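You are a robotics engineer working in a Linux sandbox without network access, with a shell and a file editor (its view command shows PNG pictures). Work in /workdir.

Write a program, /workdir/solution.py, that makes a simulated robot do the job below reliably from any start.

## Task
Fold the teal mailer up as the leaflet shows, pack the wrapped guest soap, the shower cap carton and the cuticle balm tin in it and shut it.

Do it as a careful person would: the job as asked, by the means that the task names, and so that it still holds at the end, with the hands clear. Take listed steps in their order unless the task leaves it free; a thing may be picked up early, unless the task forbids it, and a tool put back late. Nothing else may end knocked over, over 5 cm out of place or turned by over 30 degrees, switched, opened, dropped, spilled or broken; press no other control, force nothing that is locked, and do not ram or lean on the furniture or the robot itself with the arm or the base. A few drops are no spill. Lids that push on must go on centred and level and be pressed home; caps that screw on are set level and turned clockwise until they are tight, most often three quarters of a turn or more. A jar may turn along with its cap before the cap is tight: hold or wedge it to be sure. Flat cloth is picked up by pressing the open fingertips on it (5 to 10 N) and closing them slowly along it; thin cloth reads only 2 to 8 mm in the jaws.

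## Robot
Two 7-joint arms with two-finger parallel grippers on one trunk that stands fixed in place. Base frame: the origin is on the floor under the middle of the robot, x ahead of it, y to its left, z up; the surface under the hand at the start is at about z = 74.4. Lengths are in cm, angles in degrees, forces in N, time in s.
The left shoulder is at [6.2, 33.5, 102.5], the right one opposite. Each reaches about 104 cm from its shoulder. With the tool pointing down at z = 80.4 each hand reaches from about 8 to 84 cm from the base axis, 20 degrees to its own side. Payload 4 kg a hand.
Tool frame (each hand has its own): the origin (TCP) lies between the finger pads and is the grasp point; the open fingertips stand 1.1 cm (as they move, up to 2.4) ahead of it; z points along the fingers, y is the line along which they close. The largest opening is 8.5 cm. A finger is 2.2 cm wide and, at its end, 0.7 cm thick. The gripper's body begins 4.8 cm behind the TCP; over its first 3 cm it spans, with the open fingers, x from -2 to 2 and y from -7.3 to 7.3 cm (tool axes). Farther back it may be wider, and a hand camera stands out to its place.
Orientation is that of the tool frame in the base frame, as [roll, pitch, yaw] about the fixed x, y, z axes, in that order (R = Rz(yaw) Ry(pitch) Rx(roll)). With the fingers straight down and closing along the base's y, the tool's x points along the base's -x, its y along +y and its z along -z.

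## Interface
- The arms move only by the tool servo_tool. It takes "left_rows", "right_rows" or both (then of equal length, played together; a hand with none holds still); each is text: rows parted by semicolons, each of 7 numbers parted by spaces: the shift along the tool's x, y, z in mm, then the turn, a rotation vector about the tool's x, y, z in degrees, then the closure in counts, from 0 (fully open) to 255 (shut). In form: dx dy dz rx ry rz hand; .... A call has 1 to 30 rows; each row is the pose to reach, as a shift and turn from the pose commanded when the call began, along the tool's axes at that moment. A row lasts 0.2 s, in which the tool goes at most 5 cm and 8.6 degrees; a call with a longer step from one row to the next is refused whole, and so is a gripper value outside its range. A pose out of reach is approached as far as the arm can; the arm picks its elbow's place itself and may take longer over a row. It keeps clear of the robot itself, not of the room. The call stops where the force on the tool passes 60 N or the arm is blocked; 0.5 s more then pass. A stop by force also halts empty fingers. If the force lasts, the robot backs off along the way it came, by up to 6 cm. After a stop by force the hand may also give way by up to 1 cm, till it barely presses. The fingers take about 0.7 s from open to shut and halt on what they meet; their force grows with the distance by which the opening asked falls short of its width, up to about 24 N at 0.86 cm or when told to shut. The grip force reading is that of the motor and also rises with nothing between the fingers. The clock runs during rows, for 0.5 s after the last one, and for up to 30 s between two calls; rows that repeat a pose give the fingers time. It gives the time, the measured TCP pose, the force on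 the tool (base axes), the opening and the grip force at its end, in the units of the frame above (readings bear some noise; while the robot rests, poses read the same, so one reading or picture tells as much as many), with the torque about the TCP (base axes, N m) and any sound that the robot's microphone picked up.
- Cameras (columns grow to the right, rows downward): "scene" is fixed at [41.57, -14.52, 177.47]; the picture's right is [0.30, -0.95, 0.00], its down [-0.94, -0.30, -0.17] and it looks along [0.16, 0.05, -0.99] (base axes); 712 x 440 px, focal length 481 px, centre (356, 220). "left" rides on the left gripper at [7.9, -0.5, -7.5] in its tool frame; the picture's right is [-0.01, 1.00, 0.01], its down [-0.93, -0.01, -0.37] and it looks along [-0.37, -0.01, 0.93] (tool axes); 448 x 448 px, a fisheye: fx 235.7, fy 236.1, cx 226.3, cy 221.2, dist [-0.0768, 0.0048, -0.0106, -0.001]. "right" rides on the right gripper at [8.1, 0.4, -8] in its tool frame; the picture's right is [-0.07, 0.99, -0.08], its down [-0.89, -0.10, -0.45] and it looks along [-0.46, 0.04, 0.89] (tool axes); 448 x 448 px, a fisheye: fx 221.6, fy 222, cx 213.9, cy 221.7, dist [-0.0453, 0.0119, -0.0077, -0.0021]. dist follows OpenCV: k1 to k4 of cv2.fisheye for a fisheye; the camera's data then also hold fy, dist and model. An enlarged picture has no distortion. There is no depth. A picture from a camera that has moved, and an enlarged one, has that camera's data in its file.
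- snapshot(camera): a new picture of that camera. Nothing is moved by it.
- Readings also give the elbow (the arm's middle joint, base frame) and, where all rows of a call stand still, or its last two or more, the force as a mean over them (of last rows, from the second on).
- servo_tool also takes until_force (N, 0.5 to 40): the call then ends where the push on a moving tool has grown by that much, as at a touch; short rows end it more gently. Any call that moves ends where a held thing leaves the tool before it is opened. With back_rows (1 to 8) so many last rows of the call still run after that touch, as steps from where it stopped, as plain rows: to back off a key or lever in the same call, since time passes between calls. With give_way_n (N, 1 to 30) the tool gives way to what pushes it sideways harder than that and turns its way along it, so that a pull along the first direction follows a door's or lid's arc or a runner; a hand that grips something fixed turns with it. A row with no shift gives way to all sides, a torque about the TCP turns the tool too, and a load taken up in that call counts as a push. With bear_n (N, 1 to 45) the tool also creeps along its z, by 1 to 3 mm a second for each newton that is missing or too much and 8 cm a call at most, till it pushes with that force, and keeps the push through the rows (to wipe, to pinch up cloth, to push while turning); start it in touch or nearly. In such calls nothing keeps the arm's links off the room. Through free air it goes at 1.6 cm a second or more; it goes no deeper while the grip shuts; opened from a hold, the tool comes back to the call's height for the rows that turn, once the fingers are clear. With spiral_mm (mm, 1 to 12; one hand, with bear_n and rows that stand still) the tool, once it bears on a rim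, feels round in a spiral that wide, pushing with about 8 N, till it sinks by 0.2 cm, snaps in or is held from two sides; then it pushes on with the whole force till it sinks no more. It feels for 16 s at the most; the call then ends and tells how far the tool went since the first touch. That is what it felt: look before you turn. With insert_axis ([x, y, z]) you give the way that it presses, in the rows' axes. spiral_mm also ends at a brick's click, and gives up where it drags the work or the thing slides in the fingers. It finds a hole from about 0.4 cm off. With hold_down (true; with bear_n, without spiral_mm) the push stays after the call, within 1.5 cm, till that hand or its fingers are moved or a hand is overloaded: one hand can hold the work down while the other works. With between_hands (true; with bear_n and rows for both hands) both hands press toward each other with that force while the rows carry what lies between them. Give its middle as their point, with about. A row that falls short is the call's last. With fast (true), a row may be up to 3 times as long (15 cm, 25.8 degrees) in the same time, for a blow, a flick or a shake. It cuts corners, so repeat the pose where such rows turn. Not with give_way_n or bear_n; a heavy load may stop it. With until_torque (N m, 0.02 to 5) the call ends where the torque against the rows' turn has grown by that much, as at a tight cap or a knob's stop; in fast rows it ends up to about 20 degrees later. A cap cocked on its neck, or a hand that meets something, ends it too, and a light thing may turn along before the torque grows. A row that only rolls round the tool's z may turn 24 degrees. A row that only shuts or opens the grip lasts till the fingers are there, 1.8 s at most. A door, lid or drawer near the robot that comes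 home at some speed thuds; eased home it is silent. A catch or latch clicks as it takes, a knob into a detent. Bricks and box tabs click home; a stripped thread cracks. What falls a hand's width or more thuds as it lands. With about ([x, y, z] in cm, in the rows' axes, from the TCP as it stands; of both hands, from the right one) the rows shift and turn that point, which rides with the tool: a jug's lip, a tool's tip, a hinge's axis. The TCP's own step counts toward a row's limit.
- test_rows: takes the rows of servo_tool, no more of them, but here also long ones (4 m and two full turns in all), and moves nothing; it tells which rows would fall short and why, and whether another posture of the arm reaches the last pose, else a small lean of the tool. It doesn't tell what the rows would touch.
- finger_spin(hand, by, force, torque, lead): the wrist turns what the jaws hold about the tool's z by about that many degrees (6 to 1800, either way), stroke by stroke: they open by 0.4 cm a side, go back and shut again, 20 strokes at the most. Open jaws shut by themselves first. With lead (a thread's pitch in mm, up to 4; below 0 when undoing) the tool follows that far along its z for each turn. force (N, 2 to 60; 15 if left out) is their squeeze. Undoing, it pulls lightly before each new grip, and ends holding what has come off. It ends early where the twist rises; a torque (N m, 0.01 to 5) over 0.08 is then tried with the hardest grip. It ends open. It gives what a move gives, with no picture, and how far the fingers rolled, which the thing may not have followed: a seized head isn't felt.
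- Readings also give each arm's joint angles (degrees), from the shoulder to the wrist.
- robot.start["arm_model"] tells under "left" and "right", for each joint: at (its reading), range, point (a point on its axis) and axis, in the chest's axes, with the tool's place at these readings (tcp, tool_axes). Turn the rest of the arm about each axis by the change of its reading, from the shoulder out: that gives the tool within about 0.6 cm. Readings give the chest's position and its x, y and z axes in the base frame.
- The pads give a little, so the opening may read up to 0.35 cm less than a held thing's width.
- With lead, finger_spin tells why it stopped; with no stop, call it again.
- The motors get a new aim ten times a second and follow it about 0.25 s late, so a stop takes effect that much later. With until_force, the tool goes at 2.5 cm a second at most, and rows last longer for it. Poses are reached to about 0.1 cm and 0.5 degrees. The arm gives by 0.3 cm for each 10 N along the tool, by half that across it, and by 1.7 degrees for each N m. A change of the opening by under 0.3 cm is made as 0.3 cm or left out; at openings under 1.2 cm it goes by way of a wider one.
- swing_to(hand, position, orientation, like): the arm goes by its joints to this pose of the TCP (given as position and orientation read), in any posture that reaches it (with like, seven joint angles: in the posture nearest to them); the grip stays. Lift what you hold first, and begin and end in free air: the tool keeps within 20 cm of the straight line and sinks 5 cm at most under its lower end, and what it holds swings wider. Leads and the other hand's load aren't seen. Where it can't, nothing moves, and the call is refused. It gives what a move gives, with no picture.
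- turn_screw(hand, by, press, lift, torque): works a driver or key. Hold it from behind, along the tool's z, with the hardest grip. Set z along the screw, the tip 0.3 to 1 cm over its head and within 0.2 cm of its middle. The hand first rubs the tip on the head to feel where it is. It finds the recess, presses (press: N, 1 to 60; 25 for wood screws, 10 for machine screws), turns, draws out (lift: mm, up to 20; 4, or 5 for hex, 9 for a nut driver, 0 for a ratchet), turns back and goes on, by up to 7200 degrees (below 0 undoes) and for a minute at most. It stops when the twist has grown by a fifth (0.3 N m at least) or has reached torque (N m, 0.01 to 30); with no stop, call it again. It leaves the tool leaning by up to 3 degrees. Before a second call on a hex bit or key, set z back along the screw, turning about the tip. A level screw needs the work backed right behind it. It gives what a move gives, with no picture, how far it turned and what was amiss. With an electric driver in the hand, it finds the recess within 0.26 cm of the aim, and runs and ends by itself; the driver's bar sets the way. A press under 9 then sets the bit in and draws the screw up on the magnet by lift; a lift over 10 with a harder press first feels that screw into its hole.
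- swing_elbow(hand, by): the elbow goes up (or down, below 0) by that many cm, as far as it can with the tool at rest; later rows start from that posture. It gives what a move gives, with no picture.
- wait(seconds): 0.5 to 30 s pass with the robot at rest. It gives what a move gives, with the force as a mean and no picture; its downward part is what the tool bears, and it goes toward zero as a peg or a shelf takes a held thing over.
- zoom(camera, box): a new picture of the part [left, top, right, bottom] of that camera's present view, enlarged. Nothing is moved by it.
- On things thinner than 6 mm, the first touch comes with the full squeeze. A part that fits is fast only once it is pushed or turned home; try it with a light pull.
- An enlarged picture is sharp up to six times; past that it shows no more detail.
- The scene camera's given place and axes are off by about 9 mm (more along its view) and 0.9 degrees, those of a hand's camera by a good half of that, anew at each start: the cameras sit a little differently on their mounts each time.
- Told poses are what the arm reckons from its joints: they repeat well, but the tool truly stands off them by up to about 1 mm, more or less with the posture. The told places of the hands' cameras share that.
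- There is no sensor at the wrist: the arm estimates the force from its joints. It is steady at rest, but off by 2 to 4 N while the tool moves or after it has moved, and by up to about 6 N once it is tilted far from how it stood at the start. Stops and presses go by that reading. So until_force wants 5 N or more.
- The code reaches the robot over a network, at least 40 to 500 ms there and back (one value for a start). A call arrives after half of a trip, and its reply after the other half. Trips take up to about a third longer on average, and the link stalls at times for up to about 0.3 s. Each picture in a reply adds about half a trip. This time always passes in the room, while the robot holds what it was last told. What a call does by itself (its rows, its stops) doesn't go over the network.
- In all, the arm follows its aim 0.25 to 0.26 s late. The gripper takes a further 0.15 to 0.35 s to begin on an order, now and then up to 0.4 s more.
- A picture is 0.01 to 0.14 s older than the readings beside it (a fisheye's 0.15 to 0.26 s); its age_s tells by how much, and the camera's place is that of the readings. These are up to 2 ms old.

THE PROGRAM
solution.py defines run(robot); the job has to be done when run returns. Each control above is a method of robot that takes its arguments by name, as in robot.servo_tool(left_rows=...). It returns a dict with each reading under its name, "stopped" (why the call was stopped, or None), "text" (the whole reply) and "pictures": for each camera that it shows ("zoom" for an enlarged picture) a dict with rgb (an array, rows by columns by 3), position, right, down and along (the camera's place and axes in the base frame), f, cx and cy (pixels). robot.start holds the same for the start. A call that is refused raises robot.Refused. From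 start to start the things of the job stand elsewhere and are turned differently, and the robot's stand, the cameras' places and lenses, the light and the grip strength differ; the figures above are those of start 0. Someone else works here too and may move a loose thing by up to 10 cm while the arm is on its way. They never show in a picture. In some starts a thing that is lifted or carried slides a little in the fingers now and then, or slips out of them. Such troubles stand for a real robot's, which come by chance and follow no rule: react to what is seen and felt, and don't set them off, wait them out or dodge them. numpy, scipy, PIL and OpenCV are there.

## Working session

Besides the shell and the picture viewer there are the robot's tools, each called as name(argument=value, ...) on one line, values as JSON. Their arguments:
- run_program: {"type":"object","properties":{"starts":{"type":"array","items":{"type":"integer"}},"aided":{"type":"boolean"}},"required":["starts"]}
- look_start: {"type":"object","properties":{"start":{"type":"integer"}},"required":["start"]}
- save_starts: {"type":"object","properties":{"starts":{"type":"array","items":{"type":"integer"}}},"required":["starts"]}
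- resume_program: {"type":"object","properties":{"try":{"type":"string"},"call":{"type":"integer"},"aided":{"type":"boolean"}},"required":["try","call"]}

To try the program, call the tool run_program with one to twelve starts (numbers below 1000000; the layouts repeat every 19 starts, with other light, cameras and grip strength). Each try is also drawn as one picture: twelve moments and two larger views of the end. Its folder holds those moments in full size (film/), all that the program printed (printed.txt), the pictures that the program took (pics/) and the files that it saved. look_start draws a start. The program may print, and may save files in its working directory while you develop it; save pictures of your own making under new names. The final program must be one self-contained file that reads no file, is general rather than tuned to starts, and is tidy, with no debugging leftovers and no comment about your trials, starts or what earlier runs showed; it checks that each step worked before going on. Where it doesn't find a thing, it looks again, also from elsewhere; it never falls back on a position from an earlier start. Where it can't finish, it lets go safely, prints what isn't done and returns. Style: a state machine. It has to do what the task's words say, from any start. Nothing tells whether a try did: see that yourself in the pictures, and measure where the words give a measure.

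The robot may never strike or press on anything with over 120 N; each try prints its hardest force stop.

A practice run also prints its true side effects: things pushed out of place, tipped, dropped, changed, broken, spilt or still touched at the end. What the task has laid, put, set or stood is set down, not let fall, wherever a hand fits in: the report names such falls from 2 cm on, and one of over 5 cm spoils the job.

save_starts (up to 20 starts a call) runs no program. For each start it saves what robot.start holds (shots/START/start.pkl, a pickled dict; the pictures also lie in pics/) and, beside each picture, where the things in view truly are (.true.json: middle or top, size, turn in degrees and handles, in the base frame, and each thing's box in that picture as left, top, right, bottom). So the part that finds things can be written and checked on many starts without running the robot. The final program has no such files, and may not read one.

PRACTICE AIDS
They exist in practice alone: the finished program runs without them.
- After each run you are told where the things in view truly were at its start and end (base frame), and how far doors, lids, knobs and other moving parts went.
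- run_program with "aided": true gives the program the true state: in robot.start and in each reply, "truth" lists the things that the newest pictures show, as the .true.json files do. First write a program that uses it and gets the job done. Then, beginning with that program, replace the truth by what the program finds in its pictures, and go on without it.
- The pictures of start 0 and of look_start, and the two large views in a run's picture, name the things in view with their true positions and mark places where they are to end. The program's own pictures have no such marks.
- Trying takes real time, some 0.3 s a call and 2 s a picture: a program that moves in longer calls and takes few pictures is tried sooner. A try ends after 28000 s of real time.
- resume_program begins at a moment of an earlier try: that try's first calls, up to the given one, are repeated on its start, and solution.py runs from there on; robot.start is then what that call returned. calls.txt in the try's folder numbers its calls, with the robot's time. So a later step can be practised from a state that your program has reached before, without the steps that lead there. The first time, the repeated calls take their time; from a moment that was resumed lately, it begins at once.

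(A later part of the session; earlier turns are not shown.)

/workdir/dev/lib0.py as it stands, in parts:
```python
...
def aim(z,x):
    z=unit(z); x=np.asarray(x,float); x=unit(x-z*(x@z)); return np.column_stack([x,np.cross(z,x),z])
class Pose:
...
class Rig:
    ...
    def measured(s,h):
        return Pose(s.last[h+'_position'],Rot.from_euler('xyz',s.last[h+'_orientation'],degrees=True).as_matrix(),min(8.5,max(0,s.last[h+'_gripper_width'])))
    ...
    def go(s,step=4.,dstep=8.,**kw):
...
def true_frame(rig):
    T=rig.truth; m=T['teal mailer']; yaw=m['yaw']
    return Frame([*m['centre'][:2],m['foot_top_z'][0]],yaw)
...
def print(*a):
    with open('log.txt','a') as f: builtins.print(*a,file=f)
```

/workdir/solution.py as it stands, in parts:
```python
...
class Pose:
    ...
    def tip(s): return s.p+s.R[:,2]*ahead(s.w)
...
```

```bash
cd /workdir && dev/L
```

```text
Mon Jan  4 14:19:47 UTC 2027
0 t=10 | l tip[-4.87 -0.15  0.64] F[-5.4 -5.4 26.5] w7.49 | r tip[25.5  -0.01  0.31] F[-0.7  0.3 -0.4] w5.02 | M[0.  0.  0.1] -97.0 0 
side t=13 | l tip[-4.86 -0.16  0.64] F[-5.4 -5.5 26.5] w7.49 | r tip[17.98 -0.06  0.21] F[-0.9 -0.9  1.7] w8.51 | M[0.  0.  0.1] -97.0 0 
arc t=14 | l tip[-4.86 -0.16  0.63] F[-5.3 -5.3 26.2] w7.49 | r tip[15.19 -0.02  4.08] F[ 0.1 -0.9 -0.6] w8.51 | M[0.  0.  0.1] -97.0 0 
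free t=15 | l tip[-4.86 -0.16  0.63] F[-5.6 -5.4 26.7] w7.49 | r tip[18.17 -0.07  4.06] F[-1.4 -1.  -0.6] w8.51 | M[0.  0.  0.1] -97.0 0 
wing t=18 | l tip[-4.85 -0.16  0.63] F[-4.5 -5.3 27.4] w7.49 | r tip[10.13 17.95  0.22] F[-0.4 -1.5  0.1] w8.51 | M[0.  0.  0.1] -97.0 0 
arc t=20 | l tip[-4.85 -0.13  0.63] F[-4.5 -5.  26.9] w7.49 | r tip[ 7.67 17.93  3.37] F[-1.8 -1.4 -0.6] w8.51 | M[-0.01  0.1   0.1 ] -97.0 0 
free t=21 | l tip[-4.85 -0.13  0.63] F[-4.8 -5.1 27.3] w7.49 | r tip[10.66 17.94  3.42] F[-1.  -0.9 -0.2] w8.51 | M[-0.01  0.1   0.1 ] -97.0 0 
ear t=24 | l tip[-4.83 -0.23  0.63] F[-4.4 -4.9 26.9] w7.49 | r tip[11.09 -8.28  0.2 ] F[ 0.8 -0.8  2.8] w8.51 | M[0.  0.  0.1] -97.0 0 
arc t=26 | l tip[-4.83 -0.23  0.63] F[-4.3 -4.9 27.1] w7.49 | r tip[ 8.45 -8.27  3.6 ] F[-1.3  0.  -0.4] w8.51 | M[0.  0.  0.1] -97.0 0 
free t=27 | l tip[-4.83 -0.23  0.63] F[-4.4 -4.9 27. ] w7.49 | r tip[11.56 -8.2   3.53] F[-1.  -0.3 -0.6] w8.51 | M[0.  0.  0.1] -97.0 0 
front t=32 | l tip[-4.81 -0.24  0.63] F[-4.3 -4.8 26.8] w7.49 | r tip[ 3.03 -7.83  0.22] F[-1.2 -1.6  3.5] w8.51 | M[0.  0.  0.1] -97.0 0 
arc t=33 | l tip[-4.79 -0.16  0.62] F[-3.7 -4.4 26.2] w7.49 | r tip[ 3.07 -4.99  3.98] F[-1.5 -1.  -1. ] w8.51 | M[-0.01  0.1   0.1 ] -96.0 0 fw=1
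free t=34 | l tip[-4.79 -0.16  0.62] F[-3.3 -4.2 26.1] w7.49 | r tip[ 3.02 -8.04  3.92] F[ 0.1 -0.8 -1.3] w8.51 | M[-0.01  0.1   0.1 ] -96.0 0 fw=1
```

```bash
cd /workdir && cat > dev/e1.py <<'E'
def run(robot):
    g=Rig(robot); F=g.frame=true_frame(g)
    S=robot.start['pictures']['scene']
    def proj(c,P):
        d=np.asarray(P)-c['position']; return np.stack([c['cx']+c['f']*(d@c['right'])/(d@c['along']),c['cy']+c['f']*(d@c['down'])/(d@c['along'])],-1)
    print(robot.start['arm_model'])
    ims=[]
    for R,ax,w in ((aim((0,1,0),(-1,0,0)),0,8.5),(aim((0,1,0),(0,0,1)),1,8.5),(aim((0,1,0),(0,0,1)),1,4),(aim((0,1,0),(0,0,1)),1,0)):
        if ax==0: R=aim((0,1,0),(1,0,0)); g.go(right=Pose((50,-10,100),aim((0,.5,-1),(0,1,0)),w))
        g.go(right=[Pose((50,0,100),R,w)]*5)
        m=g.measured('right'); c=proj(S,m.p-m.R[:,2]*9)
        z=robot.zoom(camera='scene',box=[int(c[0]-105),int(c[1]-80),int(c[0]+105),int(c[1]+80)])['pictures']['zoom']
        im=z['rgb'][...,::-1].copy()
        for a in range(-10,13,2):
            for b in range(-22,5,2):
                q=proj(z,m.p+m.R[:,ax]*a+m.R[:,2]*b); cv2.circle(im,tuple(np.int32(q+.5)),2 if a%10==0 and b%10==0 else 1,(0,0,255),-1)
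        ims.append(im)
    cv2.imwrite('hand.png',np.vstack([np.hstack(ims[:2]),np.hstack(ims[2:])]))
E
cat dev/lib0.py dev/e1.py > solution.py
```

```text
(no output)
```

run_program(starts=[17], aided=true)

```text
start 17: the program ran to its end; ended at 16 s after 9 calls; force stops 0; side effects: none; picture: runs/018_start17/film.png
truly, at the start (base frame, cm): teal mailer middle [51.9, 2.8, 74.9], turned -97.0 degrees; wrapped guest soap middle [64.2, -23.4, 75.7], turned -145.0 degrees; teal mailer inside top [52.3, 2.8, 75.0], turned -97.0 degrees; shower cap carton middle [40.5, -25.9, 75.7], turned -27.0 degrees; cuticle balm tin middle [47.4, 33.3, 75.6], turned -134.0 degrees; teal mailer right inner wall middle [49.7, -15.8, 74.9], turned to 0.0 degrees (shut 90.0, open 0.0); teal mailer right wall top middle [50.1, -12.7, 74.9], turned to 0.0 degrees (shut 90.0, open 0.0); teal mailer right outer wall middle [50.4, -9.6, 74.9], turned to -0.0 degrees (shut 90.0, open 0.0); teal mailer left front ear middle [45.1, 15.5, 74.9], turned to -0.0 degrees (shut 90.0, open 0.0); teal mailer right back ear middle [58.8, -9.9, 74.9], turned to 0.0 degrees (shut 90.0, open 0.0); teal mailer right front ear middle [42.3, -7.9, 74.9], turned to -0.0 degrees (shut 90.0, open 0.0); teal mailer left outer wall middle [53.4, 15.2, 74.9], turned to -0.0 degrees (shut 90.0, open 0.0); teal mailer left wall top middle [53.8, 18.3, 74.9], turned to 0.0 degrees (shut 90.0, open 0.0); teal mailer front wall middle [43.5, 3.8, 74.9], turned to 0.0 degrees (shut 90.0, open 0.0); teal mailer left inner wall middle [54.2, 21.4, 74.9], turned to 0.0 degrees (shut 90.0, open 0.0); teal mailer right lid wing middle [67.6, -10.1, 74.9], turned to 0.0 degrees (shut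 90.0, open 0.0)
truly, at the end (base frame, cm): teal mailer middle [51.9, 2.8, 74.9], turned -97.0 degrees; wrapped guest soap middle [64.2, -23.4, 75.7], turned -145.0 degrees; teal mailer inside top [52.3, 2.8, 75.0], turned -97.0 degrees; shower cap carton middle [40.5, -25.9, 75.7], turned -27.0 degrees; cuticle balm tin middle [47.4, 33.3, 75.6], turned -134.0 degrees; teal mailer front wall middle [43.5, 3.8, 74.9], turned to 0.0 degrees (shut 90.0, open 0.0); teal mailer right outer wall middle [50.4, -9.6, 74.9], turned to -0.0 degrees (shut 90.0, open 0.0); teal mailer back wall middle [60.4, 1.8, 74.9], turned to -0.0 degrees (shut 90.0, open 0.0); teal mailer right front ear middle [42.3, -7.9, 74.9], turned to -0.0 degrees (shut 90.0, open 0.0); teal mailer right wall top middle [50.1, -12.7, 74.9], turned to 0.0 degrees (shut 90.0, open 0.0); teal mailer right back ear middle [58.8, -9.9, 74.9], turned to 0.0 degrees (shut 90.0, open 0.0); teal mailer left outer wall middle [53.4, 15.2, 74.9], turned to -0.0 degrees (shut 90.0, open 0.0); teal mailer right inner wall middle [49.7, -15.8, 74.9], turned to 0.0 degrees (shut 90.0, open 0.0); teal mailer left front ear middle [45.1, 15.5, 74.9], turned to -0.0 degrees (shut 90.0, open 0.0); teal mailer left back ear middle [61.6, 13.5, 74.9], turned to 0.0 degrees (shut 90.0, open 0.0); teal mailer lid middle [68.7, 0.8, 74.9], turned to -0.0 degrees (shut 90.0, open 0.0)
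truly, parts that move: teal mailer right inner wall turns from 90 (shut) to 0 (open) degrees: 0 at the start, 0 to 0 on the way, 0 at the end; teal mailer right wall top turns from 90 (shut) to 0 (open) degrees: 0 at the start, 0 to 0 on the way, 0 at the end; teal mailer right outer wall turns from 90 (shut) to 0 (open) degrees: -0 at the start, -0 to -0 on the way, -0 at the end; teal mailer left front ear turns from 90 (shut) to 0 (open) degrees: -0 at the start, -0 to -0 on the way, -0 at the end; teal mailer right back ear turns from 90 (shut) to 0 (open) degrees: 0 at the start, 0 to 0 on the way, 0 at the end; teal mailer right front ear turns from 90 (shut) to 0 (open) degrees: -0 at the start, -0 to -0 on the way, -0 at the end; teal mailer left outer wall turns from 90 (shut) to 0 (open) degrees: -0 at the start, -0 to -0 on the way, -0 at the end; teal mailer left wall top turns from 90 (shut) to 0 (open) degrees: 0 at the start, 0 to 0 on the way, 0 at the end
```

```bash
cd /workdir && dev/L; cp $(ls -d runs/* | tail -1)/hand.png dev/v.png
```

```text
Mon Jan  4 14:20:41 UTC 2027
{'left': {'at': [3.59, 16.19, -28.6, 83.57, 7.48, 82.31, 147.81], 'range': [[-175.0, 175.0], [-126.0, 126.0], [-175.0, 175.0], [2.0, 145.0], [-175.0, 175.0], [-117.0, 117.0], [-175.0, 175.0]], 'point': [[6.0, 33.0, -12.84], [6.03, 33.54, 0.0], [11.93, 33.8, 20.2], [17.45, 32.9, 40.49], [34.58, 21.32, 37.75], [43.44, 15.7, 36.31], [43.37, 15.64, 19.57]], 'axis': [[0.0, 0.0, -1.0], [0.0627, 0.998, 0.0], [0.2782, -0.0175, 0.9604], [0.5139, 0.8474, -0.1335], [0.8375, -0.5293, -0.1357], [0.5337, 0.8457, -0.0044], [-0.0039, -0.0028, -1.0]], 'slides': [False, False, False, False, False, False, False], 'tcp': [43.31, 15.6, 5.36], 'tool_axes': [[-1.0, 0.0011, 0.0039], [0.0011, 1.0, -0.0028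], [-0.0039, -0.0028, -1.0]]}, 'right': {'at': [-21.61, 30.59, -59.69, 80.36, 26.23, 83.74, 142.7], 'range': [[-175.0, 175.0], [-126.0, 126.0], [-175.0, 175.0], [2.0, 145.0], [-175.0, 175.0], [-117.0, 117.0], [-175.0, 175.0]], 'point': [[6.0, -33.0, -12.84], [5.8, -33.5, 0.0], [15.52, -38.04, 18.11], [25.15, -41.51, 36.5], [41.31, -28.48, 34.51], [49.68, -22.09, 33.36], [49.67, -22.08, 16.61]], 'axis': [[0.0, 0.0, 1.0], [0.3684, 0.9297, 0.0], [-0.473, 0.1874, -0.8609], [-0.5051, 0.7429, 0.4393], [-0.7909, -0.6021, 0.109], [-0.6057, 0.7957, 0.0], [0.0, 0.0, 1.0]], 'slides': [False, False, False, False, False, False, False], 'tcp': [49.67, -22.08, 2.41], 'tool_axes': [[-1.0, 0.0003, 0.0], [0.0003, 1.0, 0.0], [0.0, 0.0, -1.0]]}}
```

View /workdir/dev/v.png

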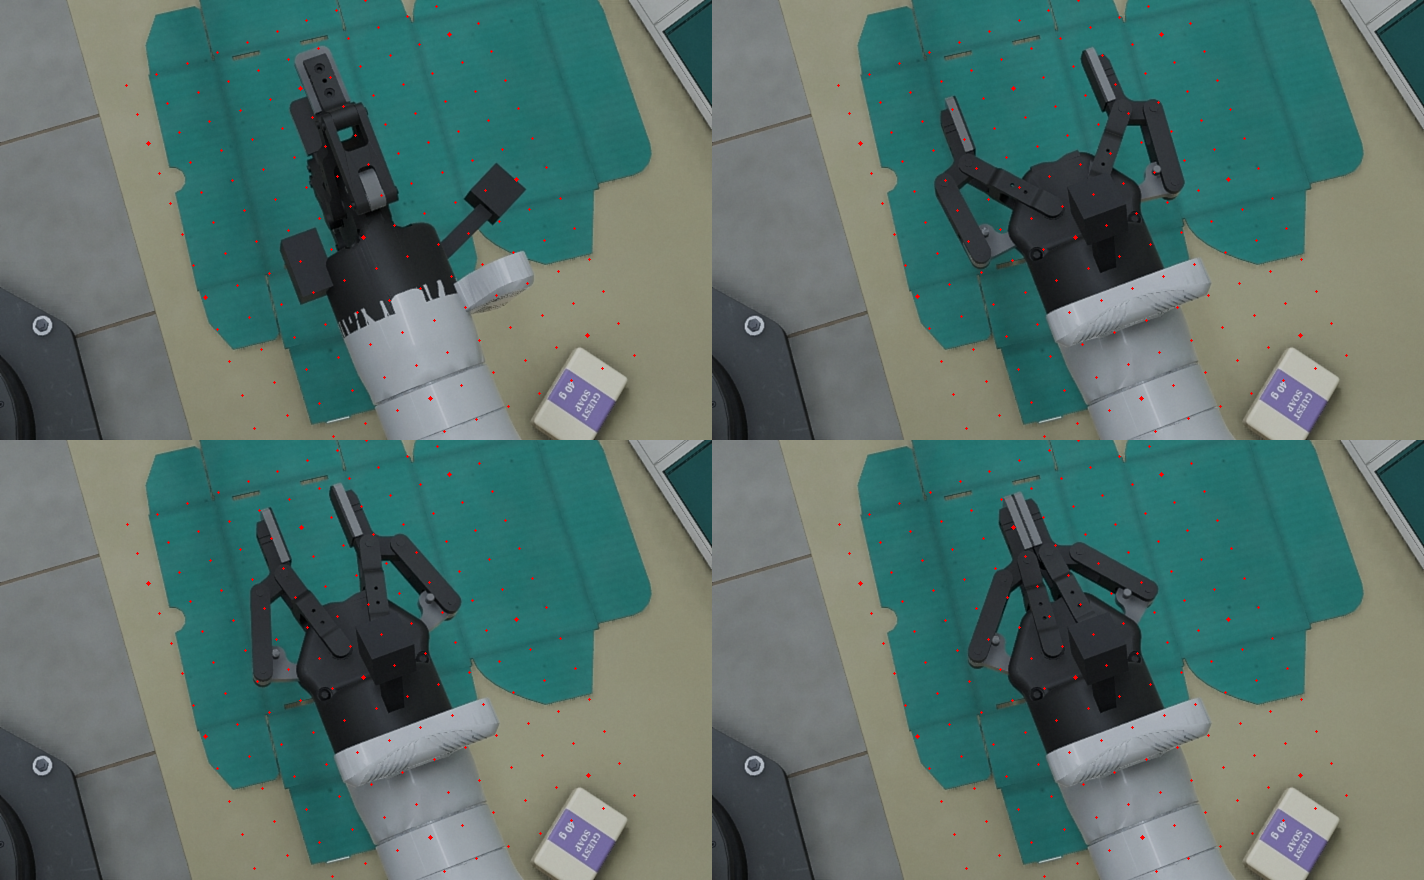

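```bash
cd /workdir && python3 -c "
import pickle,cv2,numpy as np
for i in range(19):
    s=pickle.load(open(f'shots/{i}/start.pkl','rb')); c=s['pictures']['scene']; print(i,np.round(c['position']),round(c['f']),np.round(s['left_position']),np.round(s['right_position']),np.round(s['left_joint angles']),np.round(s['right_joint angles']))
"
```

```text
0 [ 42. -15. 177.] 481 [ 54.   6. 107.] [ 48. -40. 106.] [ 18.  36. -25.  55.  15.  92. 142.] [  34.   25.   67.   85.  -23.   85. -147.]
1 [ 21.  13. 173.] 604 [53. 11. 99.] [ 47. -35. 102.] [  4.  36. -38.  73.  22.  78. 139.] [  41.   24.   64.   94.  -22.   77. -154.]
2 [ 10.   1. 206.] 604 [ 52.  15. 100.] [ 49. -23. 102.] [  0.  33. -36.  78.  19.  76. 143.] [-28.  35. -69.  86.  33.  82. 137.]
3 [ 30.  67. 133.] 502 [ 44.  13. 104.] [ 52. -35. 103.] [  1.  22. -39.  85.  14.  78. 139.] [  37.   32.   66.   85.  -29.   82. -150.]
4 [ 41.  -6. 175.] 352 [ 43.  17. 106.] [ 51. -20. 101.] [  2.  15. -28.  88.   7.  79. 149.] [-12.  30. -45.  84.  21.  75. 145.]
5 [ 44.   7. 173.] 450 [ 38.  -1. 100.] [ 42. -35. 109.] [ 31.  26. -24.  86.  11.  71. 124.] [115. -33.  81.  94.  32.  92. 146.]
6 [ 13.   9. 203.] 604 [ 51.  18. 102.] [ 51. -37.  98.] [ -9.  31. -46.  79.  22.  79. 143.] [  39.   37.   74.   92.  -36.   79. -140.]
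7 [ 43. -20. 176.] 481 [ 38.   1. 101.] [ 54. -52.  98.] [ 44.  21.  -2.  86.   1.  73. 134.] [   3.   36.   44.   78.  -25.   76. -138.]
8 [ 18. -16. 172.] 473 [ 45.  -8. 107.] [ 36. -55. 103.] [ 47.  37.   3.  49.  -2.  94. 135.] [ -19.   10.   21.   98.   -4.   72. -139.]
9 [ 24.  18. 174.] 381 [ 47.  28. 106.] [ 53. -13.  98.] [-34.  24. -60.  86.  20.  82. 153.] [  2.  34. -37.  77.  20.  75. 141.]
10 [ 36.  -1. 181.] 434 [ 37.  -4. 108.] [ 53. -52.  98.] [ 56.  24.  10.  70.  -4.  86. 134.] [   2.   34.   42.   80.  -23.   75. -139.]
11 [ 42.  -5. 180.] 517 [ 53.  39. 101.] [ 53. -12.  98.] [  18.   27.   40.   84.  -18.   76. -157.] [  4.  35. -34.  76.  20.  75. 141.]
12 [ 35.   5. 180.] 604 [ 46.   7. 106.] [ 49. -39. 103.] [ 21.  24. -20.  75.   8.  82. 140.] [  36.   29.   69.   89.  -27.   81. -145.]
13 [ 37.  11. 172.] 510 [52. 17. 99.] [ 52. -16. 101.] [ -6.  33. -43.  81.  22.  74. 142.] [ -4.  32. -41.  78.  21.  78. 143.]
14 [ 31. -11. 176.] 522 [53. 14. 99.] [ 53. -28.  97.] [  1.  34. -37.  77.  20.  76. 142.] [-30.  41. -65.  85.  38.  78. 142.]
15 [ 32. -15. 178.] 526 [ 37.   4. 105.] [ 49. -41. 106.] [ 32.  17. -14.  86.   4.  77. 134.] [  33.   29.   73.   83.  -28.   88. -141.]
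16 [ 18.  -6. 173.] 540 [ 54.   3. 108.] [ 44. -44. 109.] [ 25.  39. -17.  46.  11.  97. 142.] [  30.   17.   62.   87.  -15.   85. -148.]
17 [ 38. -21. 173.] 451 [ 43.  16. 108.] [ 50. -22. 105.] [  4.  16. -29.  84.   8.  82. 148.] [-22.  31. -60.  80.  26.  84. 143.]
18 [ 42. -22. 182.] 480 [ 54.   7. 106.] [ 50. -37. 106.] [ 18.  36. -24.  56.  13.  91. 143.] [  37.   27.   68.   84.  -25.   86. -150.]
```

```bash
cd /workdir && mkdir -p src && cat > src/10_core.py <<'E'
import math

import cv2
import numpy as np
from scipy.ndimage import map_coordinates
from scipy.optimize import least_squares
from scipy.spatial.transform import Rotation

# ------------------------------------------------------------------ geometry

X, Y, Z = np.eye(3)
HANDS = ('left', 'right')
OTHER = {'left': 'right', 'right': 'left'}
OUTWARD = {'left': 1, 'right': -1}
FINGER_WIDTH, FINGER_THICKNESS, WIDE_OPEN = 2.2, 0.65, 8.5


class Setback(Exception):
    """A step did not have the effect that it should have had."""


def vec(*values):
    return np.array(values, float)


def norm(v):
    return float(np.linalg.norm(v))


def unit(v):
    return np.asarray(v, float) / norm(v)


def sin(degrees):
    return math.sin(math.radians(degrees))


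def cos(degrees):
    return math.cos(math.radians(degrees))


def compass(degrees):
    return vec(cos(degrees), sin(degrees), 0)


def bearing(v):
    return math.degrees(math.atan2(v[1], v[0]))


def wrap(degrees, middle=0.0, period=360.0):
    return (degrees - middle + period / 2) % period - period / 2 + middle


def rotation(rotvec):
    return cv2.Rodrigues(np.radians(np.asarray(rotvec, float)))[0]


def rotvec_of(matrix):
    return Rotation.from_matrix(matrix).as_rotvec(degrees=True)


def attitude(heading, lean=0.0, toward=0.0):
    """Fingers down with the camera at `heading`, then the wrist leant over `toward` a bearing."""
    x = compass(heading)
    return rotation(compass(toward + 90) * lean) @ np.column_stack([x, np.cross(-Z, x), -Z])


def tip_ahead(width):
    """How far the fingertips stand ahead of the TCP at this opening."""
    return math.sqrt(5.75 ** 2 - (width / 2 - 0.57) ** 2) - 3.3


class Pose:
    """A hand: the point midway between its fingertips, its axes and its opening."""

    def __init__(self, tip, axes, width=0.0):
        self.tip, self.axes, self.width = np.asarray(tip, float), axes, width

    @property
    def tcp(self):
        return self.tip - self.axes[:, 2] * tip_ahead(self.width)

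    def shifted(self, by):
        return Pose(self.tip + by, self.axes, self.width)

    def raised(self, by):
        return self.shifted(Z * by)

    def backed(self, by):
        return self.shifted(-self.axes[:, 2] * by)

    def opened(self, width):
        return Pose(self.tip, self.axes, width)

    def turned(self, rotvec, about):
        turn = rotation(rotvec)
        return Pose(about + turn @ (self.tip - about), turn @ self.axes, self.width)

    def resting(self, normal):
        """Moved along `normal` till the fingertips just touch the plane through the tip."""
        x, y, _ = np.abs(normal @ self.axes)
        return self.shifted(normal * (x * FINGER_WIDTH / 2 + y * (self.width / 2 + 0.5)))

    def tilt_and_heading(self, hand):
        """The heading is counted the way round that the hand's last joint can go."""
        up = -self.axes[:, 2]
        tilt = compass(bearing(up) + 90) * math.degrees(math.acos(np.clip(up[2], -1, 1)))
        return tilt, wrap(bearing(rotation(-tilt) @ self.axes[:, 0]), -45 * OUTWARD[hand])


def between(hand, a, b, part):
    (tilt_a, heading_a), (tilt_b, heading_b) = a.tilt_and_heading(hand), b.tilt_and_heading(hand)
    axes = rotation(tilt_a + (tilt_b - tilt_a) * part) @ attitude(heading_a + (heading_b - heading_a) * part)
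    return Pose(a.tip + (b.tip - a.tip) * part, axes, a.width + (b.width - a.width) * part)


class Frame:
    """A level frame on the table. With side -1 it is mirrored, so one motion serves either side."""

    def __init__(self, origin, yaw, side=1):
        self.origin, self.yaw, self.side = np.asarray(origin, float), yaw, side
        self.axes = rotation(Z * yaw) * vec(side, 1, 1)

    def mirrored(self, side):
        return Frame(self.origin, self.yaw, side)

    def point(self, *local):
        return self.origin + self.axes @ vec(*local)

    def direction(self, *local):
        return self.axes @ vec(*local)

    def local(self, point):
        return (np.asarray(point, float) - self.origin) @ self.axes

    def pose(self, tip, heading, lean=0.0, toward=0.0, width=0.0):
        heading, toward = (bearing(self.axes @ compass(a)) for a in (heading, toward))
        return Pose(self.point(*tip), attitude(heading, lean, toward), width)


# ---------------------------------------------------------------------- arms

class Arms:
    """Moves the two hands along lists of poses and keeps their latest readings."""

    ROWS_PER_CALL = 30
    STIFFNESS = 17.0
    POSTURE = {'left': [-10, 20, -10, 90, 0, 70, 0], 'right': [-10, 20, -10, 90, 0, 70, 0]}

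    def __init__(self, robot):
        self.robot, self.reading = robot, robot.start
        self.aim = {hand: self.measured(hand) for hand in HANDS}
        self.contact = {}
        self.heard = ''

    def measured(self, hand):
        axes = Rotation.from_euler('xyz', self.reading[hand + '_orientation'], degrees=True).as_matrix()
        width = self.width(hand)
        return Pose(self.reading[hand + '_position'] + axes[:, 2] * tip_ahead(width), axes, width)

    def width(self, hand):
        return float(np.clip(self.reading[hand + '_gripper_width'], 0, WIDE_OPEN))

    def force(self, hand):
        return vec(*self.reading[hand + '_ft_force'])

    def move(self, hand, *poses, **options):
        return self.together({hand: list(poses)}, **options)

    def together(self, paths, step=4.5, turn=8.0, **options):
        """Plays the paths in step. Tells whether an asked-for touch ended them."""
        rows = self._rows(paths, step, turn)
        for first in range(0, len(next(iter(rows.values()))), self.ROWS_PER_CALL):
            chunk = {hand: poses[first:first + self.ROWS_PER_CALL] for hand, poses in rows.items()}
            texts = {hand + '_rows': self._text(hand, poses) for hand, poses in chunk.items()}
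            self.reading = self.robot.servo_tool(**texts, **options)
            dbg_reply(self.reading)  #D
            self.heard += self.reading['text']
            short = [hand for hand in paths if hand + ' hand out of reach' in self.reading['text']]
            for hand, poses in chunk.items():
                self.aim[hand] = poses[-1]
                if self.reading['stopped'] or hand in short:
                    self.aim[hand] = self.measured(hand).opened(poses[-1].width)
            if self.reading['stopped'] and 'until_force' in options:
                return True
            if self.reading['stopped']:
                raise Setback('an arm was stopped: %s' % self.reading['stopped'])
            if any(norm(self.aim[hand].tip - chunk[hand][-1].tip) > 1.5 for hand in short):
                raise Setback('a pose is out of reach')
        return False

    def _rows(self, paths, step, turn):
        rows = {hand: [self.aim[hand]] for hand in paths}
        for index in range(max(map(len, paths.values()))):
            legs = {hand: (rows[hand][-1], path[min(index, len(path) - 1)]) for hand, path in paths.items()}
            count = 1
            for hand, (a, b) in legs.items():
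                probes = [between(hand, a, b, part) for part in np.linspace(0, 1, 5)]
                for p, q in zip(probes, probes[1:]):
                    need = max(norm(q.tcp - p.tcp) / step, norm(rotvec_of(p.axes.T @ q.axes)) / turn)
                    count = max(count, math.ceil(4 * need))
            for hand, (a, b) in legs.items():
                rows[hand] += [between(hand, a, b, (k + 1) / count) for k in range(count)]
        return {hand: poses[1:] for hand, poses in rows.items()}

    def _text(self, hand, poses):
        start = self.aim[hand]
        return ';'.join('%.2f %.2f %.2f %.3f %.3f %.3f %d' % (
            *(pose.tcp - start.tcp) @ start.axes * 10, *rotvec_of(start.axes.T @ pose.axes),
            round(255 * (1 - pose.width / WIDE_OPEN))) for pose in poses)

    def swing(self, hand, pose):
        """Goes by the joints into the posture that all other motions start from."""
        orientation = Rotation.from_matrix(pose.axes).as_euler('xyz', degrees=True)
        pose = pose.opened(self.aim[hand].width)
        self.reading = self.robot.swing_to(hand=hand, position=pose.tcp.tolist(),
                                           orientation=orientation.tolist(), like=self.POSTURE[hand])
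        dbg_reply(self.reading)  #D
        self.aim[hand] = self.measured(hand).opened(pose.width)

    def press(self, hand, pose, force, via=()):
        """Sets the fingertips down at `pose` and keeps them pushing straight down."""
        self.move(hand, *via, pose.raised(2), pose.raised(0.7), pose.raised(0.5))
        unloaded = self.force(hand)
        self.move(hand, pose.raised(-0.35), step=0.5)
        for _ in range(6):
            excess = self.force(hand) - unloaded - Z * force
            if abs(excess[2]) < 0.25 * force and norm(excess[:2]) < 0.12 * force + 1:
                break
            self.move(hand, self.aim[hand].shifted(np.clip(excess / self.STIFFNESS * vec(.7, .7, 1), -0.8, 0.8)), step=0.5)
        self.contact[hand] = self.measured(hand).opened(pose.width)
        if (self.force(hand) - unloaded)[2] < 0.4 * force:
            raise Setback('the fingertips found nothing to press on')

    def letting_go(self, hand, lift=2.0):
        """The poses by which a pressing hand leaves its place without dragging it."""
        pose = self.contact.pop(hand, self.aim[hand])
        return [pose.raised(0.1), pose.raised(0.5), pose.raised(lift)]
E
cat > dev/debug.py <<'E'

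import builtins
np.set_printoptions(precision=1,suppress=True,linewidth=200)
def log(*a):
    with open('log.txt','a') as f: builtins.print(*a,file=f)
TRUTH={}; FRESH=set()
def dbg_truth(r):
    for t in r.get('truth',[]):
        n=t['name'].replace('teal mailer ',''); TRUTH[n]=t; FRESH.add(n)
def dbg_reply(r):
    FRESH.clear(); dbg_truth(r)
    for l in r['text'].split('\n'):
        if not l.startswith(('left_','right_','t:','chest','left joint','right joint','stops so')): log('  !',l[:230])
def true_frame(z=None):
    m=TRUTH['teal mailer']
    return Frame([*m['centre'][:2],m['foot_top_z'][0] if z is None else z],m['yaw'])
class Counted:
    def __init__(s,robot): s.r=robot; s.n=0; s.start=robot.start; s.Refused=robot.Refused
    def __getattr__(s,k):
        def f(**kw):
            s.n+=1; return getattr(s.r,k)(**kw)
        return f
def dbg(job,tag,frame=None,pic=False,joints=False):
    a=job.arms; F=frame or job.box
    if pic:
        c=job.robot.start['pictures'].get('scene') or SCENE
        d=job.box.point(0,2,4)-c['position']; k=c['f']/(d@c['along']); x,y=c['cx']+k*(d@c['right']),c['cy']+k*(d@c['down'])
        dbg_truth(job.robot.zoom(camera='scene',box=[int(max(0,x-28*k)),int(max(0,y-22*k)),int(min(711,x+28*k)),int(min(439,y+22*k))]))
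    o='%s #%d t=%.0f'%(tag,job.robot.n,a.reading['t'])
    for h in HANDS: o+=' |%s%s F%s w%.1f'%(h[0],F.local(a.measured(h).tip),np.round(a.force(h)@F.axes).astype(int),a.width(h))+(str(np.round(a.reading[h+'_joint angles']).astype(int)) if joints else '')
    m=TRUTH.get('teal mailer')
    if m: o+=' |M%s %.0f %s '%(F.local(m['centre']),wrap(m['yaw']-F.yaw),m['tilt'])+' '.join('%s=%.0f'%(''.join(x[0] for x in n.split()),t['now']) for n,t in sorted(TRUTH.items()) if 'now' in t and abs(t['now'])>.6 and n in FRESH)
    log(' '.join(o.split()))
SCENE=None
E
cat > dev/B <<'E'
#!/bin/bash
# build: B exp.py -> experiment build; B -> final build
cd /workdir
if [ -n "$1" ]; then cat src/*.py dev/debug.py dev/$1 > solution.py; else cat src/*.py | grep -v '#D$' > solution.py; fi
python3 -c "import solution" 
E
chmod +x dev/B
cat > dev/e1.py <<'E'
class Job: pass
def arc(F,hinge,out,radius,angles,*att):
    hinge,out=vec(*hinge),vec(*out)
    return [F.pose(hinge+radius*(out*cos(a)+Z*sin(a)),*att).resting(F.direction(*(out*sin(a)-Z*cos(a)))) for a in angles]
def run(robot):
    j=Job(); j.robot=robot=Counted(robot); A=j.arms=Arms(robot); dbg_truth(robot.start); F=j.box=true_frame(); T=F.origin[2]
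    for h in HANDS: A.swing(h,Pose((45,30*OUTWARD[h],T+25),attitude(-60*OUTWARD[h])))
    dbg(j,'swung',joints=True)
    G=Frame((34.2+4,-4,T),-2.2)
    bk,fr='left','right'
    A.press(bk,F.pose((0,2,.2),-90,width=8),10); dbg(j,'press',joints=True)
    d=A.aim[bk].tip-A.contact[bk].tip
    A.move(bk,G.pose((0,2,.2),-90,width=8).shifted(d),step=1.5,turn=6); A.contact[bk]=A.measured(bk); dbg(j,'slid',G,joints=True)
    A.move(bk,*A.letting_go(bk))
    F=j.box=true_frame(T).mirrored(-1)
    A.press(bk,F.pose((-3,2.8,.2),-90,40,90,6).resting(Z),22); dbg(j,'hold',joints=True,pic=True)
    att=(90,50,-80)
    P=lambda v,z:F.pose((7,v,z),*att)
    A.move(fr,P(-16,6),P(-15,-1.5),P(-11.2,-2.2)); dbg(j,'under',joints=True)
    A.move(fr,*arc(F,(7,-5.6,.1),-Y,4.6,(0,15,30,45,60,75),*att),step=1); dbg(j,'75',joints=True)
    A.move(fr,*arc(F,(7,-5.6,.1),-Y,4.6,(60,45),*att),P(-14,3),P(-14,8)); dbg(j,'free')
    G=Frame((50,0,T),0,-1)
    d=A.aim[bk].tip-A.contact[bk].tip
    A.move(bk,A.contact[bk].shifted(d/2),G.pose((-3,2.8,.2),-90,40,90,6).resting(Z).shifted(d/2),step=1.5); A.contact[bk]=A.measured(bk); dbg(j,'slid',G,joints=True)
    A.move(bk,*A.letting_go(bk))
    F=j.box=true_frame(T).mirrored(-1)
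    A.press(bk,F.pose((0,3,.2),-90,40,90,7).resting(Z),22); dbg(j,'hold',joints=True)
    att=(90,50,-90)
    A.move(fr,F.pose((2.5,-14,2),*att),F.pose((2.5,-11,1.5),*att))
    prev=45
    for top in (140,155,165,175,180):
        A.move(fr,*arc(F,(2.5,-5.6,.2),-Y,4.3,list(range(prev,top,15))+[top],*att),step=1.3); dbg(j,'top%d'%top)
        A.move(fr,*arc(F,(2.5,-5.6,.2),-Y,4.3,range(top,50,-20),*att)); dbg(j,'free'); prev=70
    robot.wait(seconds=10); dbg(j,'free',pic=True)
E
dev/B e1.py
```

```text
(no output)
```

run_program(starts=[17], aided=true)

```text
start 17: the program crashed; ended at 25 s after 7 calls; force stops 0; side effects: guest box is still touched; guest box front is still touched; picture: runs/019_start17/film.png
truly, at the start (base frame, cm): teal mailer middle [51.9, 2.8, 74.9], turned -97.0 degrees; wrapped guest soap middle [64.2, -23.4, 75.7], turned -145.0 degrees; teal mailer inside top [52.3, 2.8, 75.0], turned -97.0 degrees; shower cap carton middle [40.5, -25.9, 75.7], turned -27.0 degrees; cuticle balm tin middle [47.4, 33.3, 75.6], turned -134.0 degrees; teal mailer right inner wall middle [49.7, -15.8, 74.9], turned to 0.0 degrees (shut 90.0, open 0.0); teal mailer right wall top middle [50.1, -12.7, 74.9], turned to 0.0 degrees (shut 90.0, open 0.0); teal mailer right outer wall middle [50.4, -9.6, 74.9], turned to -0.0 degrees (shut 90.0, open 0.0); teal mailer left front ear middle [45.1, 15.5, 74.9], turned to -0.0 degrees (shut 90.0, open 0.0); teal mailer right back ear middle [58.8, -9.9, 74.9], turned to 0.0 degrees (shut 90.0, open 0.0); teal mailer right front ear middle [42.3, -7.9, 74.9], turned to -0.0 degrees (shut 90.0, open 0.0); teal mailer left outer wall middle [53.4, 15.2, 74.9], turned to -0.0 degrees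 (shut 90.0, open 0.0); teal mailer left wall top middle [53.8, 18.3, 74.9], turned to 0.0 degrees (shut 90.0, open 0.0); teal mailer front wall middle [43.5, 3.8, 74.9], turned to 0.0 degrees (shut 90.0, open 0.0); teal mailer left inner wall middle [54.2, 21.4, 74.9], turned to 0.0 degrees (shut 90.0, open 0.0); teal mailer right lid wing middle [67.6, -10.1, 74.9], turned to 0.0 degrees (shut 90.0, open 0.0)
truly, at the end (base frame, cm): teal mailer middle [40.5, 0.2, 74.9], turned -64.0 degrees; wrapped guest soap middle [64.2, -23.4, 75.7], turned -145.0 degrees; teal mailer inside top [40.9, 0.3, 75.0], turned -64.0 degrees; shower cap carton middle [40.5, -25.9, 75.7], turned -27.0 degrees; cuticle balm tin middle [47.4, 33.3, 75.6], turned -134.0 degrees; teal mailer front wall middle [32.9, -3.5, 74.9], turned to -0.0 degrees (shut 90.0, open 0.0); teal mailer back wall middle [48.2, 3.9, 75.0], turned to -0.2 degrees (shut 90.0, open 0.0); teal mailer right outer wall middle [45.9, -11.1, 75.0], turned to -0.0 degrees (shut 90.0, open 0.0); teal mailer right front ear middle [38.1, -14.1, 74.9], turned to 0.0 degrees (shut 90.0, open 0.0); teal mailer left outer wall middle [35.1, 11.4, 74.9], turned to 0.0 degrees (shut 90.0, open 0.0); teal mailer left front ear middle [27.9, 7.2, 74.9], turned to 0.0 degrees (shut 90.0, open 0.0); teal mailer right wall top middle [47.3, -13.9, 75.0], turned to 0.0 degrees (shut 90.0, open 0.0); teal mailer right back ear middle [53.2, -6.8, 75.0], turned to 0.0 degrees (shut 90.0, open 0.0); teal mailer left wall top middle [33.7, 14.3, 74.9], turned to -0.0 degrees (shut 90.0, open 0.0); teal mailer left back ear middle [42.9, 14.4, 74.9], turned to 0.1 degrees (shut 90.0, open 0.0); teal mailer right inner wall middle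 [48.6, -16.7, 75.0], turned to -0.0 degrees (shut 90.0, open 0.0)
truly, parts that move: teal mailer right inner wall turns from 90 (shut) to 0 (open) degrees: 0 at the start, 0 to 0 on the way, -0 at the end; teal mailer right wall top turns from 90 (shut) to 0 (open) degrees: 0 at the start, 0 to 0 on the way, 0 at the end; teal mailer right outer wall turns from 90 (shut) to 0 (open) degrees: -0 at the start, -0 to -0 on the way, -0 at the end; teal mailer left front ear turns from 90 (shut) to 0 (open) degrees: -0 at the start, -0 to -0 on the way, 0 at the end; teal mailer right back ear turns from 90 (shut) to 0 (open) degrees: 0 at the start, 0 to 0 on the way, 0 at the end; teal mailer right front ear turns from 90 (shut) to 0 (open) degrees: -0 at the start, -0 to -0 on the way, 0 at the end; teal mailer left outer wall turns from 90 (shut) to 0 (open) degrees: -0 at the start, -0 to -0 on the way, 0 at the end; teal mailer left wall top turns from 90 (shut) to 0 (open) degrees: 0 at the start, 0 to 0 on the way, -0 at the end
Traceback (most recent call last):
  File "solution.py", line 285, in run
    A.move(bk,G.pose((0,2,.2),-90,width=8).shifted(d),step=1.5,turn=6); A.contact[bk]=A.measured(bk); dbg(j,'slid',G,joints=True)
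    ~~~~~~^^^^^^^^^^^^^^^^^^^^^^^^^^^^^^^^^^^^^^^^^^^^^^^^^^^^^^^^^^^^
  File "solution.py", line 168, in move
    return self.together({hand: list(poses)}, **options)
           ~~~~~~~~~~~~~^^^^^^^^^^^^^^^^^^^^^^^^^^^^^^^^
  File "solution.py", line 187, in together
    raise Setback('an arm was stopped: %s' % self.reading['stopped'])
<run_path>.Setback: an arm was stopped: stopped in row 16 (left hand): the held thing left the tool; the commanded pose is now the measured one
```

```bash
cd /workdir && dev/L
```

```text
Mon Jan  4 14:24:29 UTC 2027
swung #2 t=12 |l[-26.1 -10.2 25. ] F[ 1 -1 0] w8.5[-31 20 -47 97 15 70 40] |r[33.4 -2.9 25. ] F[ 0 0 -2] w8.5[-31 19 -46 97 14 70 41] |M[0. 0. 0.1] 0 0
press #6 t=20 |l[0.1 2.1 0.1] F[ 0 -2 10] w8.2[ 6 67 -57 78 58 65 117] |r[33.4 -2.9 25. ] F[-1 0 -1] w8.5[-31 19 -46 97 14 70 41] |M[0. 0. 0.1] 0 0
  ! stopped in row 16 (left hand): the held thing left the tool; the commanded pose is now the measured one
```

```bash
cd /workdir && python3 - <<'E'
import re
s=open('src/10_core.py').read()
a=s.index("    def together("); b=s.index("    def _rows(")
s=s[:a]+'''    def together(self, paths, step=4.5, turn=8.0, carrying=False, **options):
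        """Plays the paths in step. Tells whether an asked-for touch ended them."""
        rows = self._rows({hand: paths.get(hand) or [self.aim[hand]] for hand in HANDS}, step, turn)
        moving = list(paths)
        while rows['left']:
            done = min(len(rows['left']), self.ROWS_PER_CALL)
            texts = {hand + '_rows': self._text(hand, rows[hand][:done]) for hand in moving}
            self.reading = self.robot.servo_tool(**texts, **options)
            dbg_reply(self.reading)  #D
            text, stopped = self.reading['text'], self.reading['stopped']
            self.heard += text
            for hand in HANDS:
                self.aim[hand] = rows[hand][done - 1]
                if stopped or hand + ' hand out of reach' in text:
                    self.aim[hand] = self.measured(hand).with_tcp_kept(self.aim[hand].width)
            if stopped and 'left the tool' in stopped:
                if carrying:
                    raise Setback('what the hand held has slipped out')
                row = re.search(r'row (\\d+)', stopped)
                done, moving = max(1, min(int(row.group(1)) if row else done, done - 1)), HANDS
            elif stopped and 'until_force' in options:
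                return True
            elif stopped:
                raise Setback('an arm was stopped: %s' % stopped)
            elif any(norm(self.aim[hand].tip - rows[hand][done - 1].tip) > 1.5 for hand in HANDS):
                raise Setback('a pose is out of reach')
            rows = {hand: poses[done:] for hand, poses in rows.items()}
        return False

'''+s[b:]
a=s.index("    def press("); b=s.index("    def letting_go(")
s=s[:a]+'''    def press(self, paths, force):
        """Sets the fingertips down at the end of each path and keeps them pushing straight down."""
        spots = {hand: path[-1] for hand, path in paths.items()}
        self.together({hand: path[:-1] + [path[-1].raised(h) for h in (2, 0.7, 0.5)] for hand, path in paths.items()})
        unloaded = {hand: self.force(hand) for hand in paths}
        self.together({hand: [spot.raised(-0.035 * force)] for hand, spot in spots.items()}, step=0.5)
        for _ in range(6):
            excess = {hand: self.force(hand) - unloaded[hand] - Z * force for hand in paths}
            if all(abs(e[2]) < 0.25 * force and norm(e[:2]) < 0.1 * force + 1 for e in excess.values()):
                break
            self.together({hand: [self.aim[hand].shifted(np.clip(e * self.COMPLIANCE, -0.8, 0.8))]
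                           for hand, e in excess.items()}, step=0.5)
        for hand, spot in spots.items():
            self.preload[hand] = self.aim[hand].tip - self.measured(hand).tip
            if (self.force(hand) - unloaded[hand])[2] < 0.4 * force:
                raise Setback('the fingertips found nothing to press on')

    def letting_go(self, hand, lift=2.0):
        """The poses by which a pressing hand leaves its place without dragging it."""
        pose = self.aim[hand].shifted(-self.preload.pop(hand, 0))
        return [pose.raised(0.1), pose.raised(0.5), pose.raised(lift)]
'''
s=s.replace("self.contact = {}","self.preload = {}").replace("STIFFNESS = 17.0","COMPLIANCE = vec(0.04, 0.04, 0.055)").replace("import math\n","import math\nimport re\n")
s=s.replace("POSTURE = {'left': [-10, 20, -10, 90, 0, 70, 0], 'right': [-10, 20, -10, 90, 0, 70, 0]}","POSTURE = [-20, 20, -30, 90, 10, 70, 30]").replace("self.POSTURE[hand]","self.POSTURE")
s=s.replace('''    def turned(self''','''    def with_tcp_kept(self, width):
        return Pose(self.tcp + self.axes[:, 2] * tip_ahead(width), self.axes, width)

    def turned(self''')
open('src/10_core.py','w').write(s)
E
cat > dev/e1.py <<'E'
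class Job: pass
def arc(F,hinge,out,radius,angles,*att):
    hinge,out=vec(*hinge),vec(*out)
    return [F.pose(hinge+radius*(out*cos(a)+Z*sin(a)),*att).resting(F.direction(*(out*sin(a)-Z*cos(a)))) for a in angles]
def slide(j,F,G):
    A=j.arms; d=wrap(G.yaw-F.yaw); c=F.point(0,4,.2)
    spots={h:Pose(c+compass(90-d/2)*10*OUTWARD[h],attitude(-30*OUTWARD[h]-d/2)) for h in HANDS}
    A.press({h:[spots[h]] for h in HANDS},9); dbg(j,'press',joints=True)
    A.together({h:[spots[h].turned(Z*d*f,c).shifted((G.point(0,4,.2)-c)*f+A.aim[h].tip-spots[h].tip) for f in np.linspace(0,1,8)[1:]] for h in HANDS},step=1.5,turn=6); dbg(j,'slid',G,joints=True)
    A.together({h:A.letting_go(h,3) for h in HANDS})
def run(robot):
    j=Job(); j.robot=robot=Counted(robot); A=j.arms=Arms(robot); dbg_truth(robot.start); F=j.box=true_frame(); T=F.origin[2]
    for h in HANDS: A.swing(h,Pose((45,30*OUTWARD[h],T+25),attitude(-60*OUTWARD[h])))
    bk,fr='left','right'
    slide(j,F,Frame((34.2+12,-4,T),-2.2))
    slide(j,true_frame(T),Frame((34.2+4,-4,T),-2.2))
    F=j.box=true_frame(T).mirrored(-1)
    att=(90,50,-80)
    P=lambda v,z:F.pose((7,v,z),*att)
    A.move(fr,P(-16,6))
    A.press({bk:[F.pose((-3,2.8,.2),-90,40,90,6).resting(Z)]},22); dbg(j,'hold',joints=True,pic=True)
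    A.move(fr,P(-15,-1.5),P(-11.2,-2.2)); dbg(j,'under',joints=True)
    A.move(fr,*arc(F,(7,-5.6,.1),-Y,4.6,(0,15,30,45,60,75),*att),step=1); dbg(j,'75',joints=True)
    A.move(fr,*arc(F,(7,-5.6,.1),-Y,4.6,(60,45),*att),P(-14,3),P(-14,8)); dbg(j,'free')
    G=Frame((50,0,T),0,-1)
    A.move(bk,A.aim[bk].shifted(-A.preload[bk]/2)); A.preload[bk]/=2
    A.move(bk,A.aim[bk].shifted(G.origin-F.origin),step=1.5); dbg(j,'slid',G,joints=True)
    A.move(bk,*A.letting_go(bk))
    F=j.box=true_frame(T).mirrored(-1)
    A.press({bk:[F.pose((0,3,.2),-90,40,90,7).resting(Z)]},22); dbg(j,'hold',joints=True)
    att=(90,50,-90)
    A.move(fr,F.pose((2.5,-14,2),*att),F.pose((2.5,-11,1.5),*att))
    prev=45
    for top in (140,155,165,175,180):
        A.move(fr,*arc(F,(2.5,-5.6,.2),-Y,4.3,list(range(prev,top,15))+[top],*att),step=1.3); dbg(j,'top%d'%top)
        A.move(fr,*arc(F,(2.5,-5.6,.2),-Y,4.3,range(top,50,-20),*att)); dbg(j,'free'); prev=70
    A.reading=robot.wait(seconds=10); dbg_reply(A.reading); dbg(j,'free',pic=True)
E
dev/B e1.py
```

```text
(no output)
```

run_program(starts=[17], aided=true)

```text
start 17: the program crashed; ended at 36 s after 15 calls; force stops 0; side effects: none; picture: runs/020_start17/film.png
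truly, at the start (base frame, cm): teal mailer middle [51.9, 2.8, 74.9], turned -97.0 degrees; wrapped guest soap middle [64.2, -23.4, 75.7], turned -145.0 degrees; teal mailer inside top [52.3, 2.8, 75.0], turned -97.0 degrees; shower cap carton middle [40.5, -25.9, 75.7], turned -27.0 degrees; cuticle balm tin middle [47.4, 33.3, 75.6], turned -134.0 degrees; teal mailer right inner wall middle [49.7, -15.8, 74.9], turned to 0.0 degrees (shut 90.0, open 0.0); teal mailer right wall top middle [50.1, -12.7, 74.9], turned to 0.0 degrees (shut 90.0, open 0.0); teal mailer right outer wall middle [50.4, -9.6, 74.9], turned to -0.0 degrees (shut 90.0, open 0.0); teal mailer left front ear middle [45.1, 15.5, 74.9], turned to -0.0 degrees (shut 90.0, open 0.0); teal mailer right back ear middle [58.8, -9.9, 74.9], turned to 0.0 degrees (shut 90.0, open 0.0); teal mailer right front ear middle [42.3, -7.9, 74.9], turned to -0.0 degrees (shut 90.0, open 0.0); teal mailer left outer wall middle [53.4, 15.2, 74.9], turned to -0.0 degrees (shut 90.0, open 0.0); teal mailer left wall top middle [53.8, 18.3, 74.9], turned to 0.0 degrees (shut 90.0, open 0.0); teal mailer front wall middle [43.5, 3.8, 74.9], turned to 0.0 degrees (shut 90.0, open 0.0); teal mailer left inner wall middle [54.2, 21.4, 74.9], turned to 0.0 degrees (shut 90.0, open 0.0); teal mailer right lid wing middle [67.6, -10.1, 74.9], turned to 0.0 degrees (shut 90.0, open 0.0)
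truly, at the end (base frame, cm): teal mailer middle [38.9, -3.8, 74.9], turned -7.0 degrees; wrapped guest soap middle [64.2, -23.4, 75.7], turned -145.0 degrees; teal mailer inside top [38.9, -3.4, 75.0], turned -7.0 degrees; shower cap carton middle [40.5, -25.9, 75.7], turned -27.0 degrees; cuticle balm tin middle [47.4, 33.3, 75.6], turned -134.0 degrees; teal mailer lid middle [40.8, 13.0, 74.9], turned to 0.0 degrees (shut 90.0, open 0.0); teal mailer back wall middle [39.8, 4.7, 74.9], turned to -0.0 degrees (shut 90.0, open 0.0); teal mailer front wall middle [37.9, -12.2, 74.9], turned to 0.0 degrees (shut 90.0, open 0.0); teal mailer left lid wing middle [30.0, 14.4, 74.9], turned to 0.1 degrees (shut 90.0, open 0.0); teal mailer left back ear middle [28.1, 5.8, 74.9], turned to 0.0 degrees (shut 90.0, open 0.0); teal mailer left front ear middle [26.2, -10.7, 74.9], turned to 0.0 degrees (shut 90.0, open 0.0); teal mailer tuck flap middle [41.7, 21.0, 74.9], turned to 0.0 degrees (shut 90.0, open 0.0); teal mailer right lid wing middle [51.7, 11.9, 74.9], turned to 0.1 degrees (shut 90.0, open 0.0); teal mailer left outer wall middle [26.5, -2.4, 74.9], turned to -0.3 degrees (shut 90.0, open 0.0); teal mailer right back ear middle [51.5, 3.2, 74.9], turned to 0.1 degrees (shut 90.0, open 0.0); teal mailer right front ear middle [49.7, -13.4, 74.9], turned to 0.1 degrees (shut 90.0, open 0.0)
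truly, parts that move: teal mailer right inner wall turns from 90 (shut) to 0 (open) degrees: 0 at the start, 0 to 0 on the way, -0 at the end; teal mailer right wall top turns from 90 (shut) to 0 (open) degrees: 0 at the start, 0 to 0 on the way, -0 at the end; teal mailer right outer wall turns from 90 (shut) to 0 (open) degrees: -0 at the start, -0 to -0 on the way, -0 at the end; teal mailer left front ear turns from 90 (shut) to 0 (open) degrees: -0 at the start, -0 to -0 on the way, 0 at the end; teal mailer right back ear turns from 90 (shut) to 0 (open) degrees: 0 at the start, 0 to 0.1 on the way, 0.1 at the end; teal mailer right front ear turns from 90 (shut) to 0 (open) degrees: -0 at the start, -0 to 0.1 on the way, 0.1 at the end; teal mailer left outer wall turns from 90 (shut) to 0 (open) degrees: -0 at the start, -0.3 to -0 on the way, -0.3 at the end; teal mailer left wall top turns from 90 (shut) to 0 (open) degrees: 0 at the start, 0 to 0 on the way, -0 at the end
Traceback (most recent call last):
  File "solution.py", line 306, in run
    A.move(fr,P(-16,6))
    ~~~~~~^^^^^^^^^^^^^
  File "solution.py", line 172, in move
    return self.together({hand: list(poses)}, **options)
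           ~~~~~~~~~~~~~^^^^^^^^^^^^^^^^^^^^^^^^^^^^^^^^
  File "solution.py", line 199, in together
    raise Setback('a pose is out of reach')
<run_path>.Setback: a pose is out of reach
```

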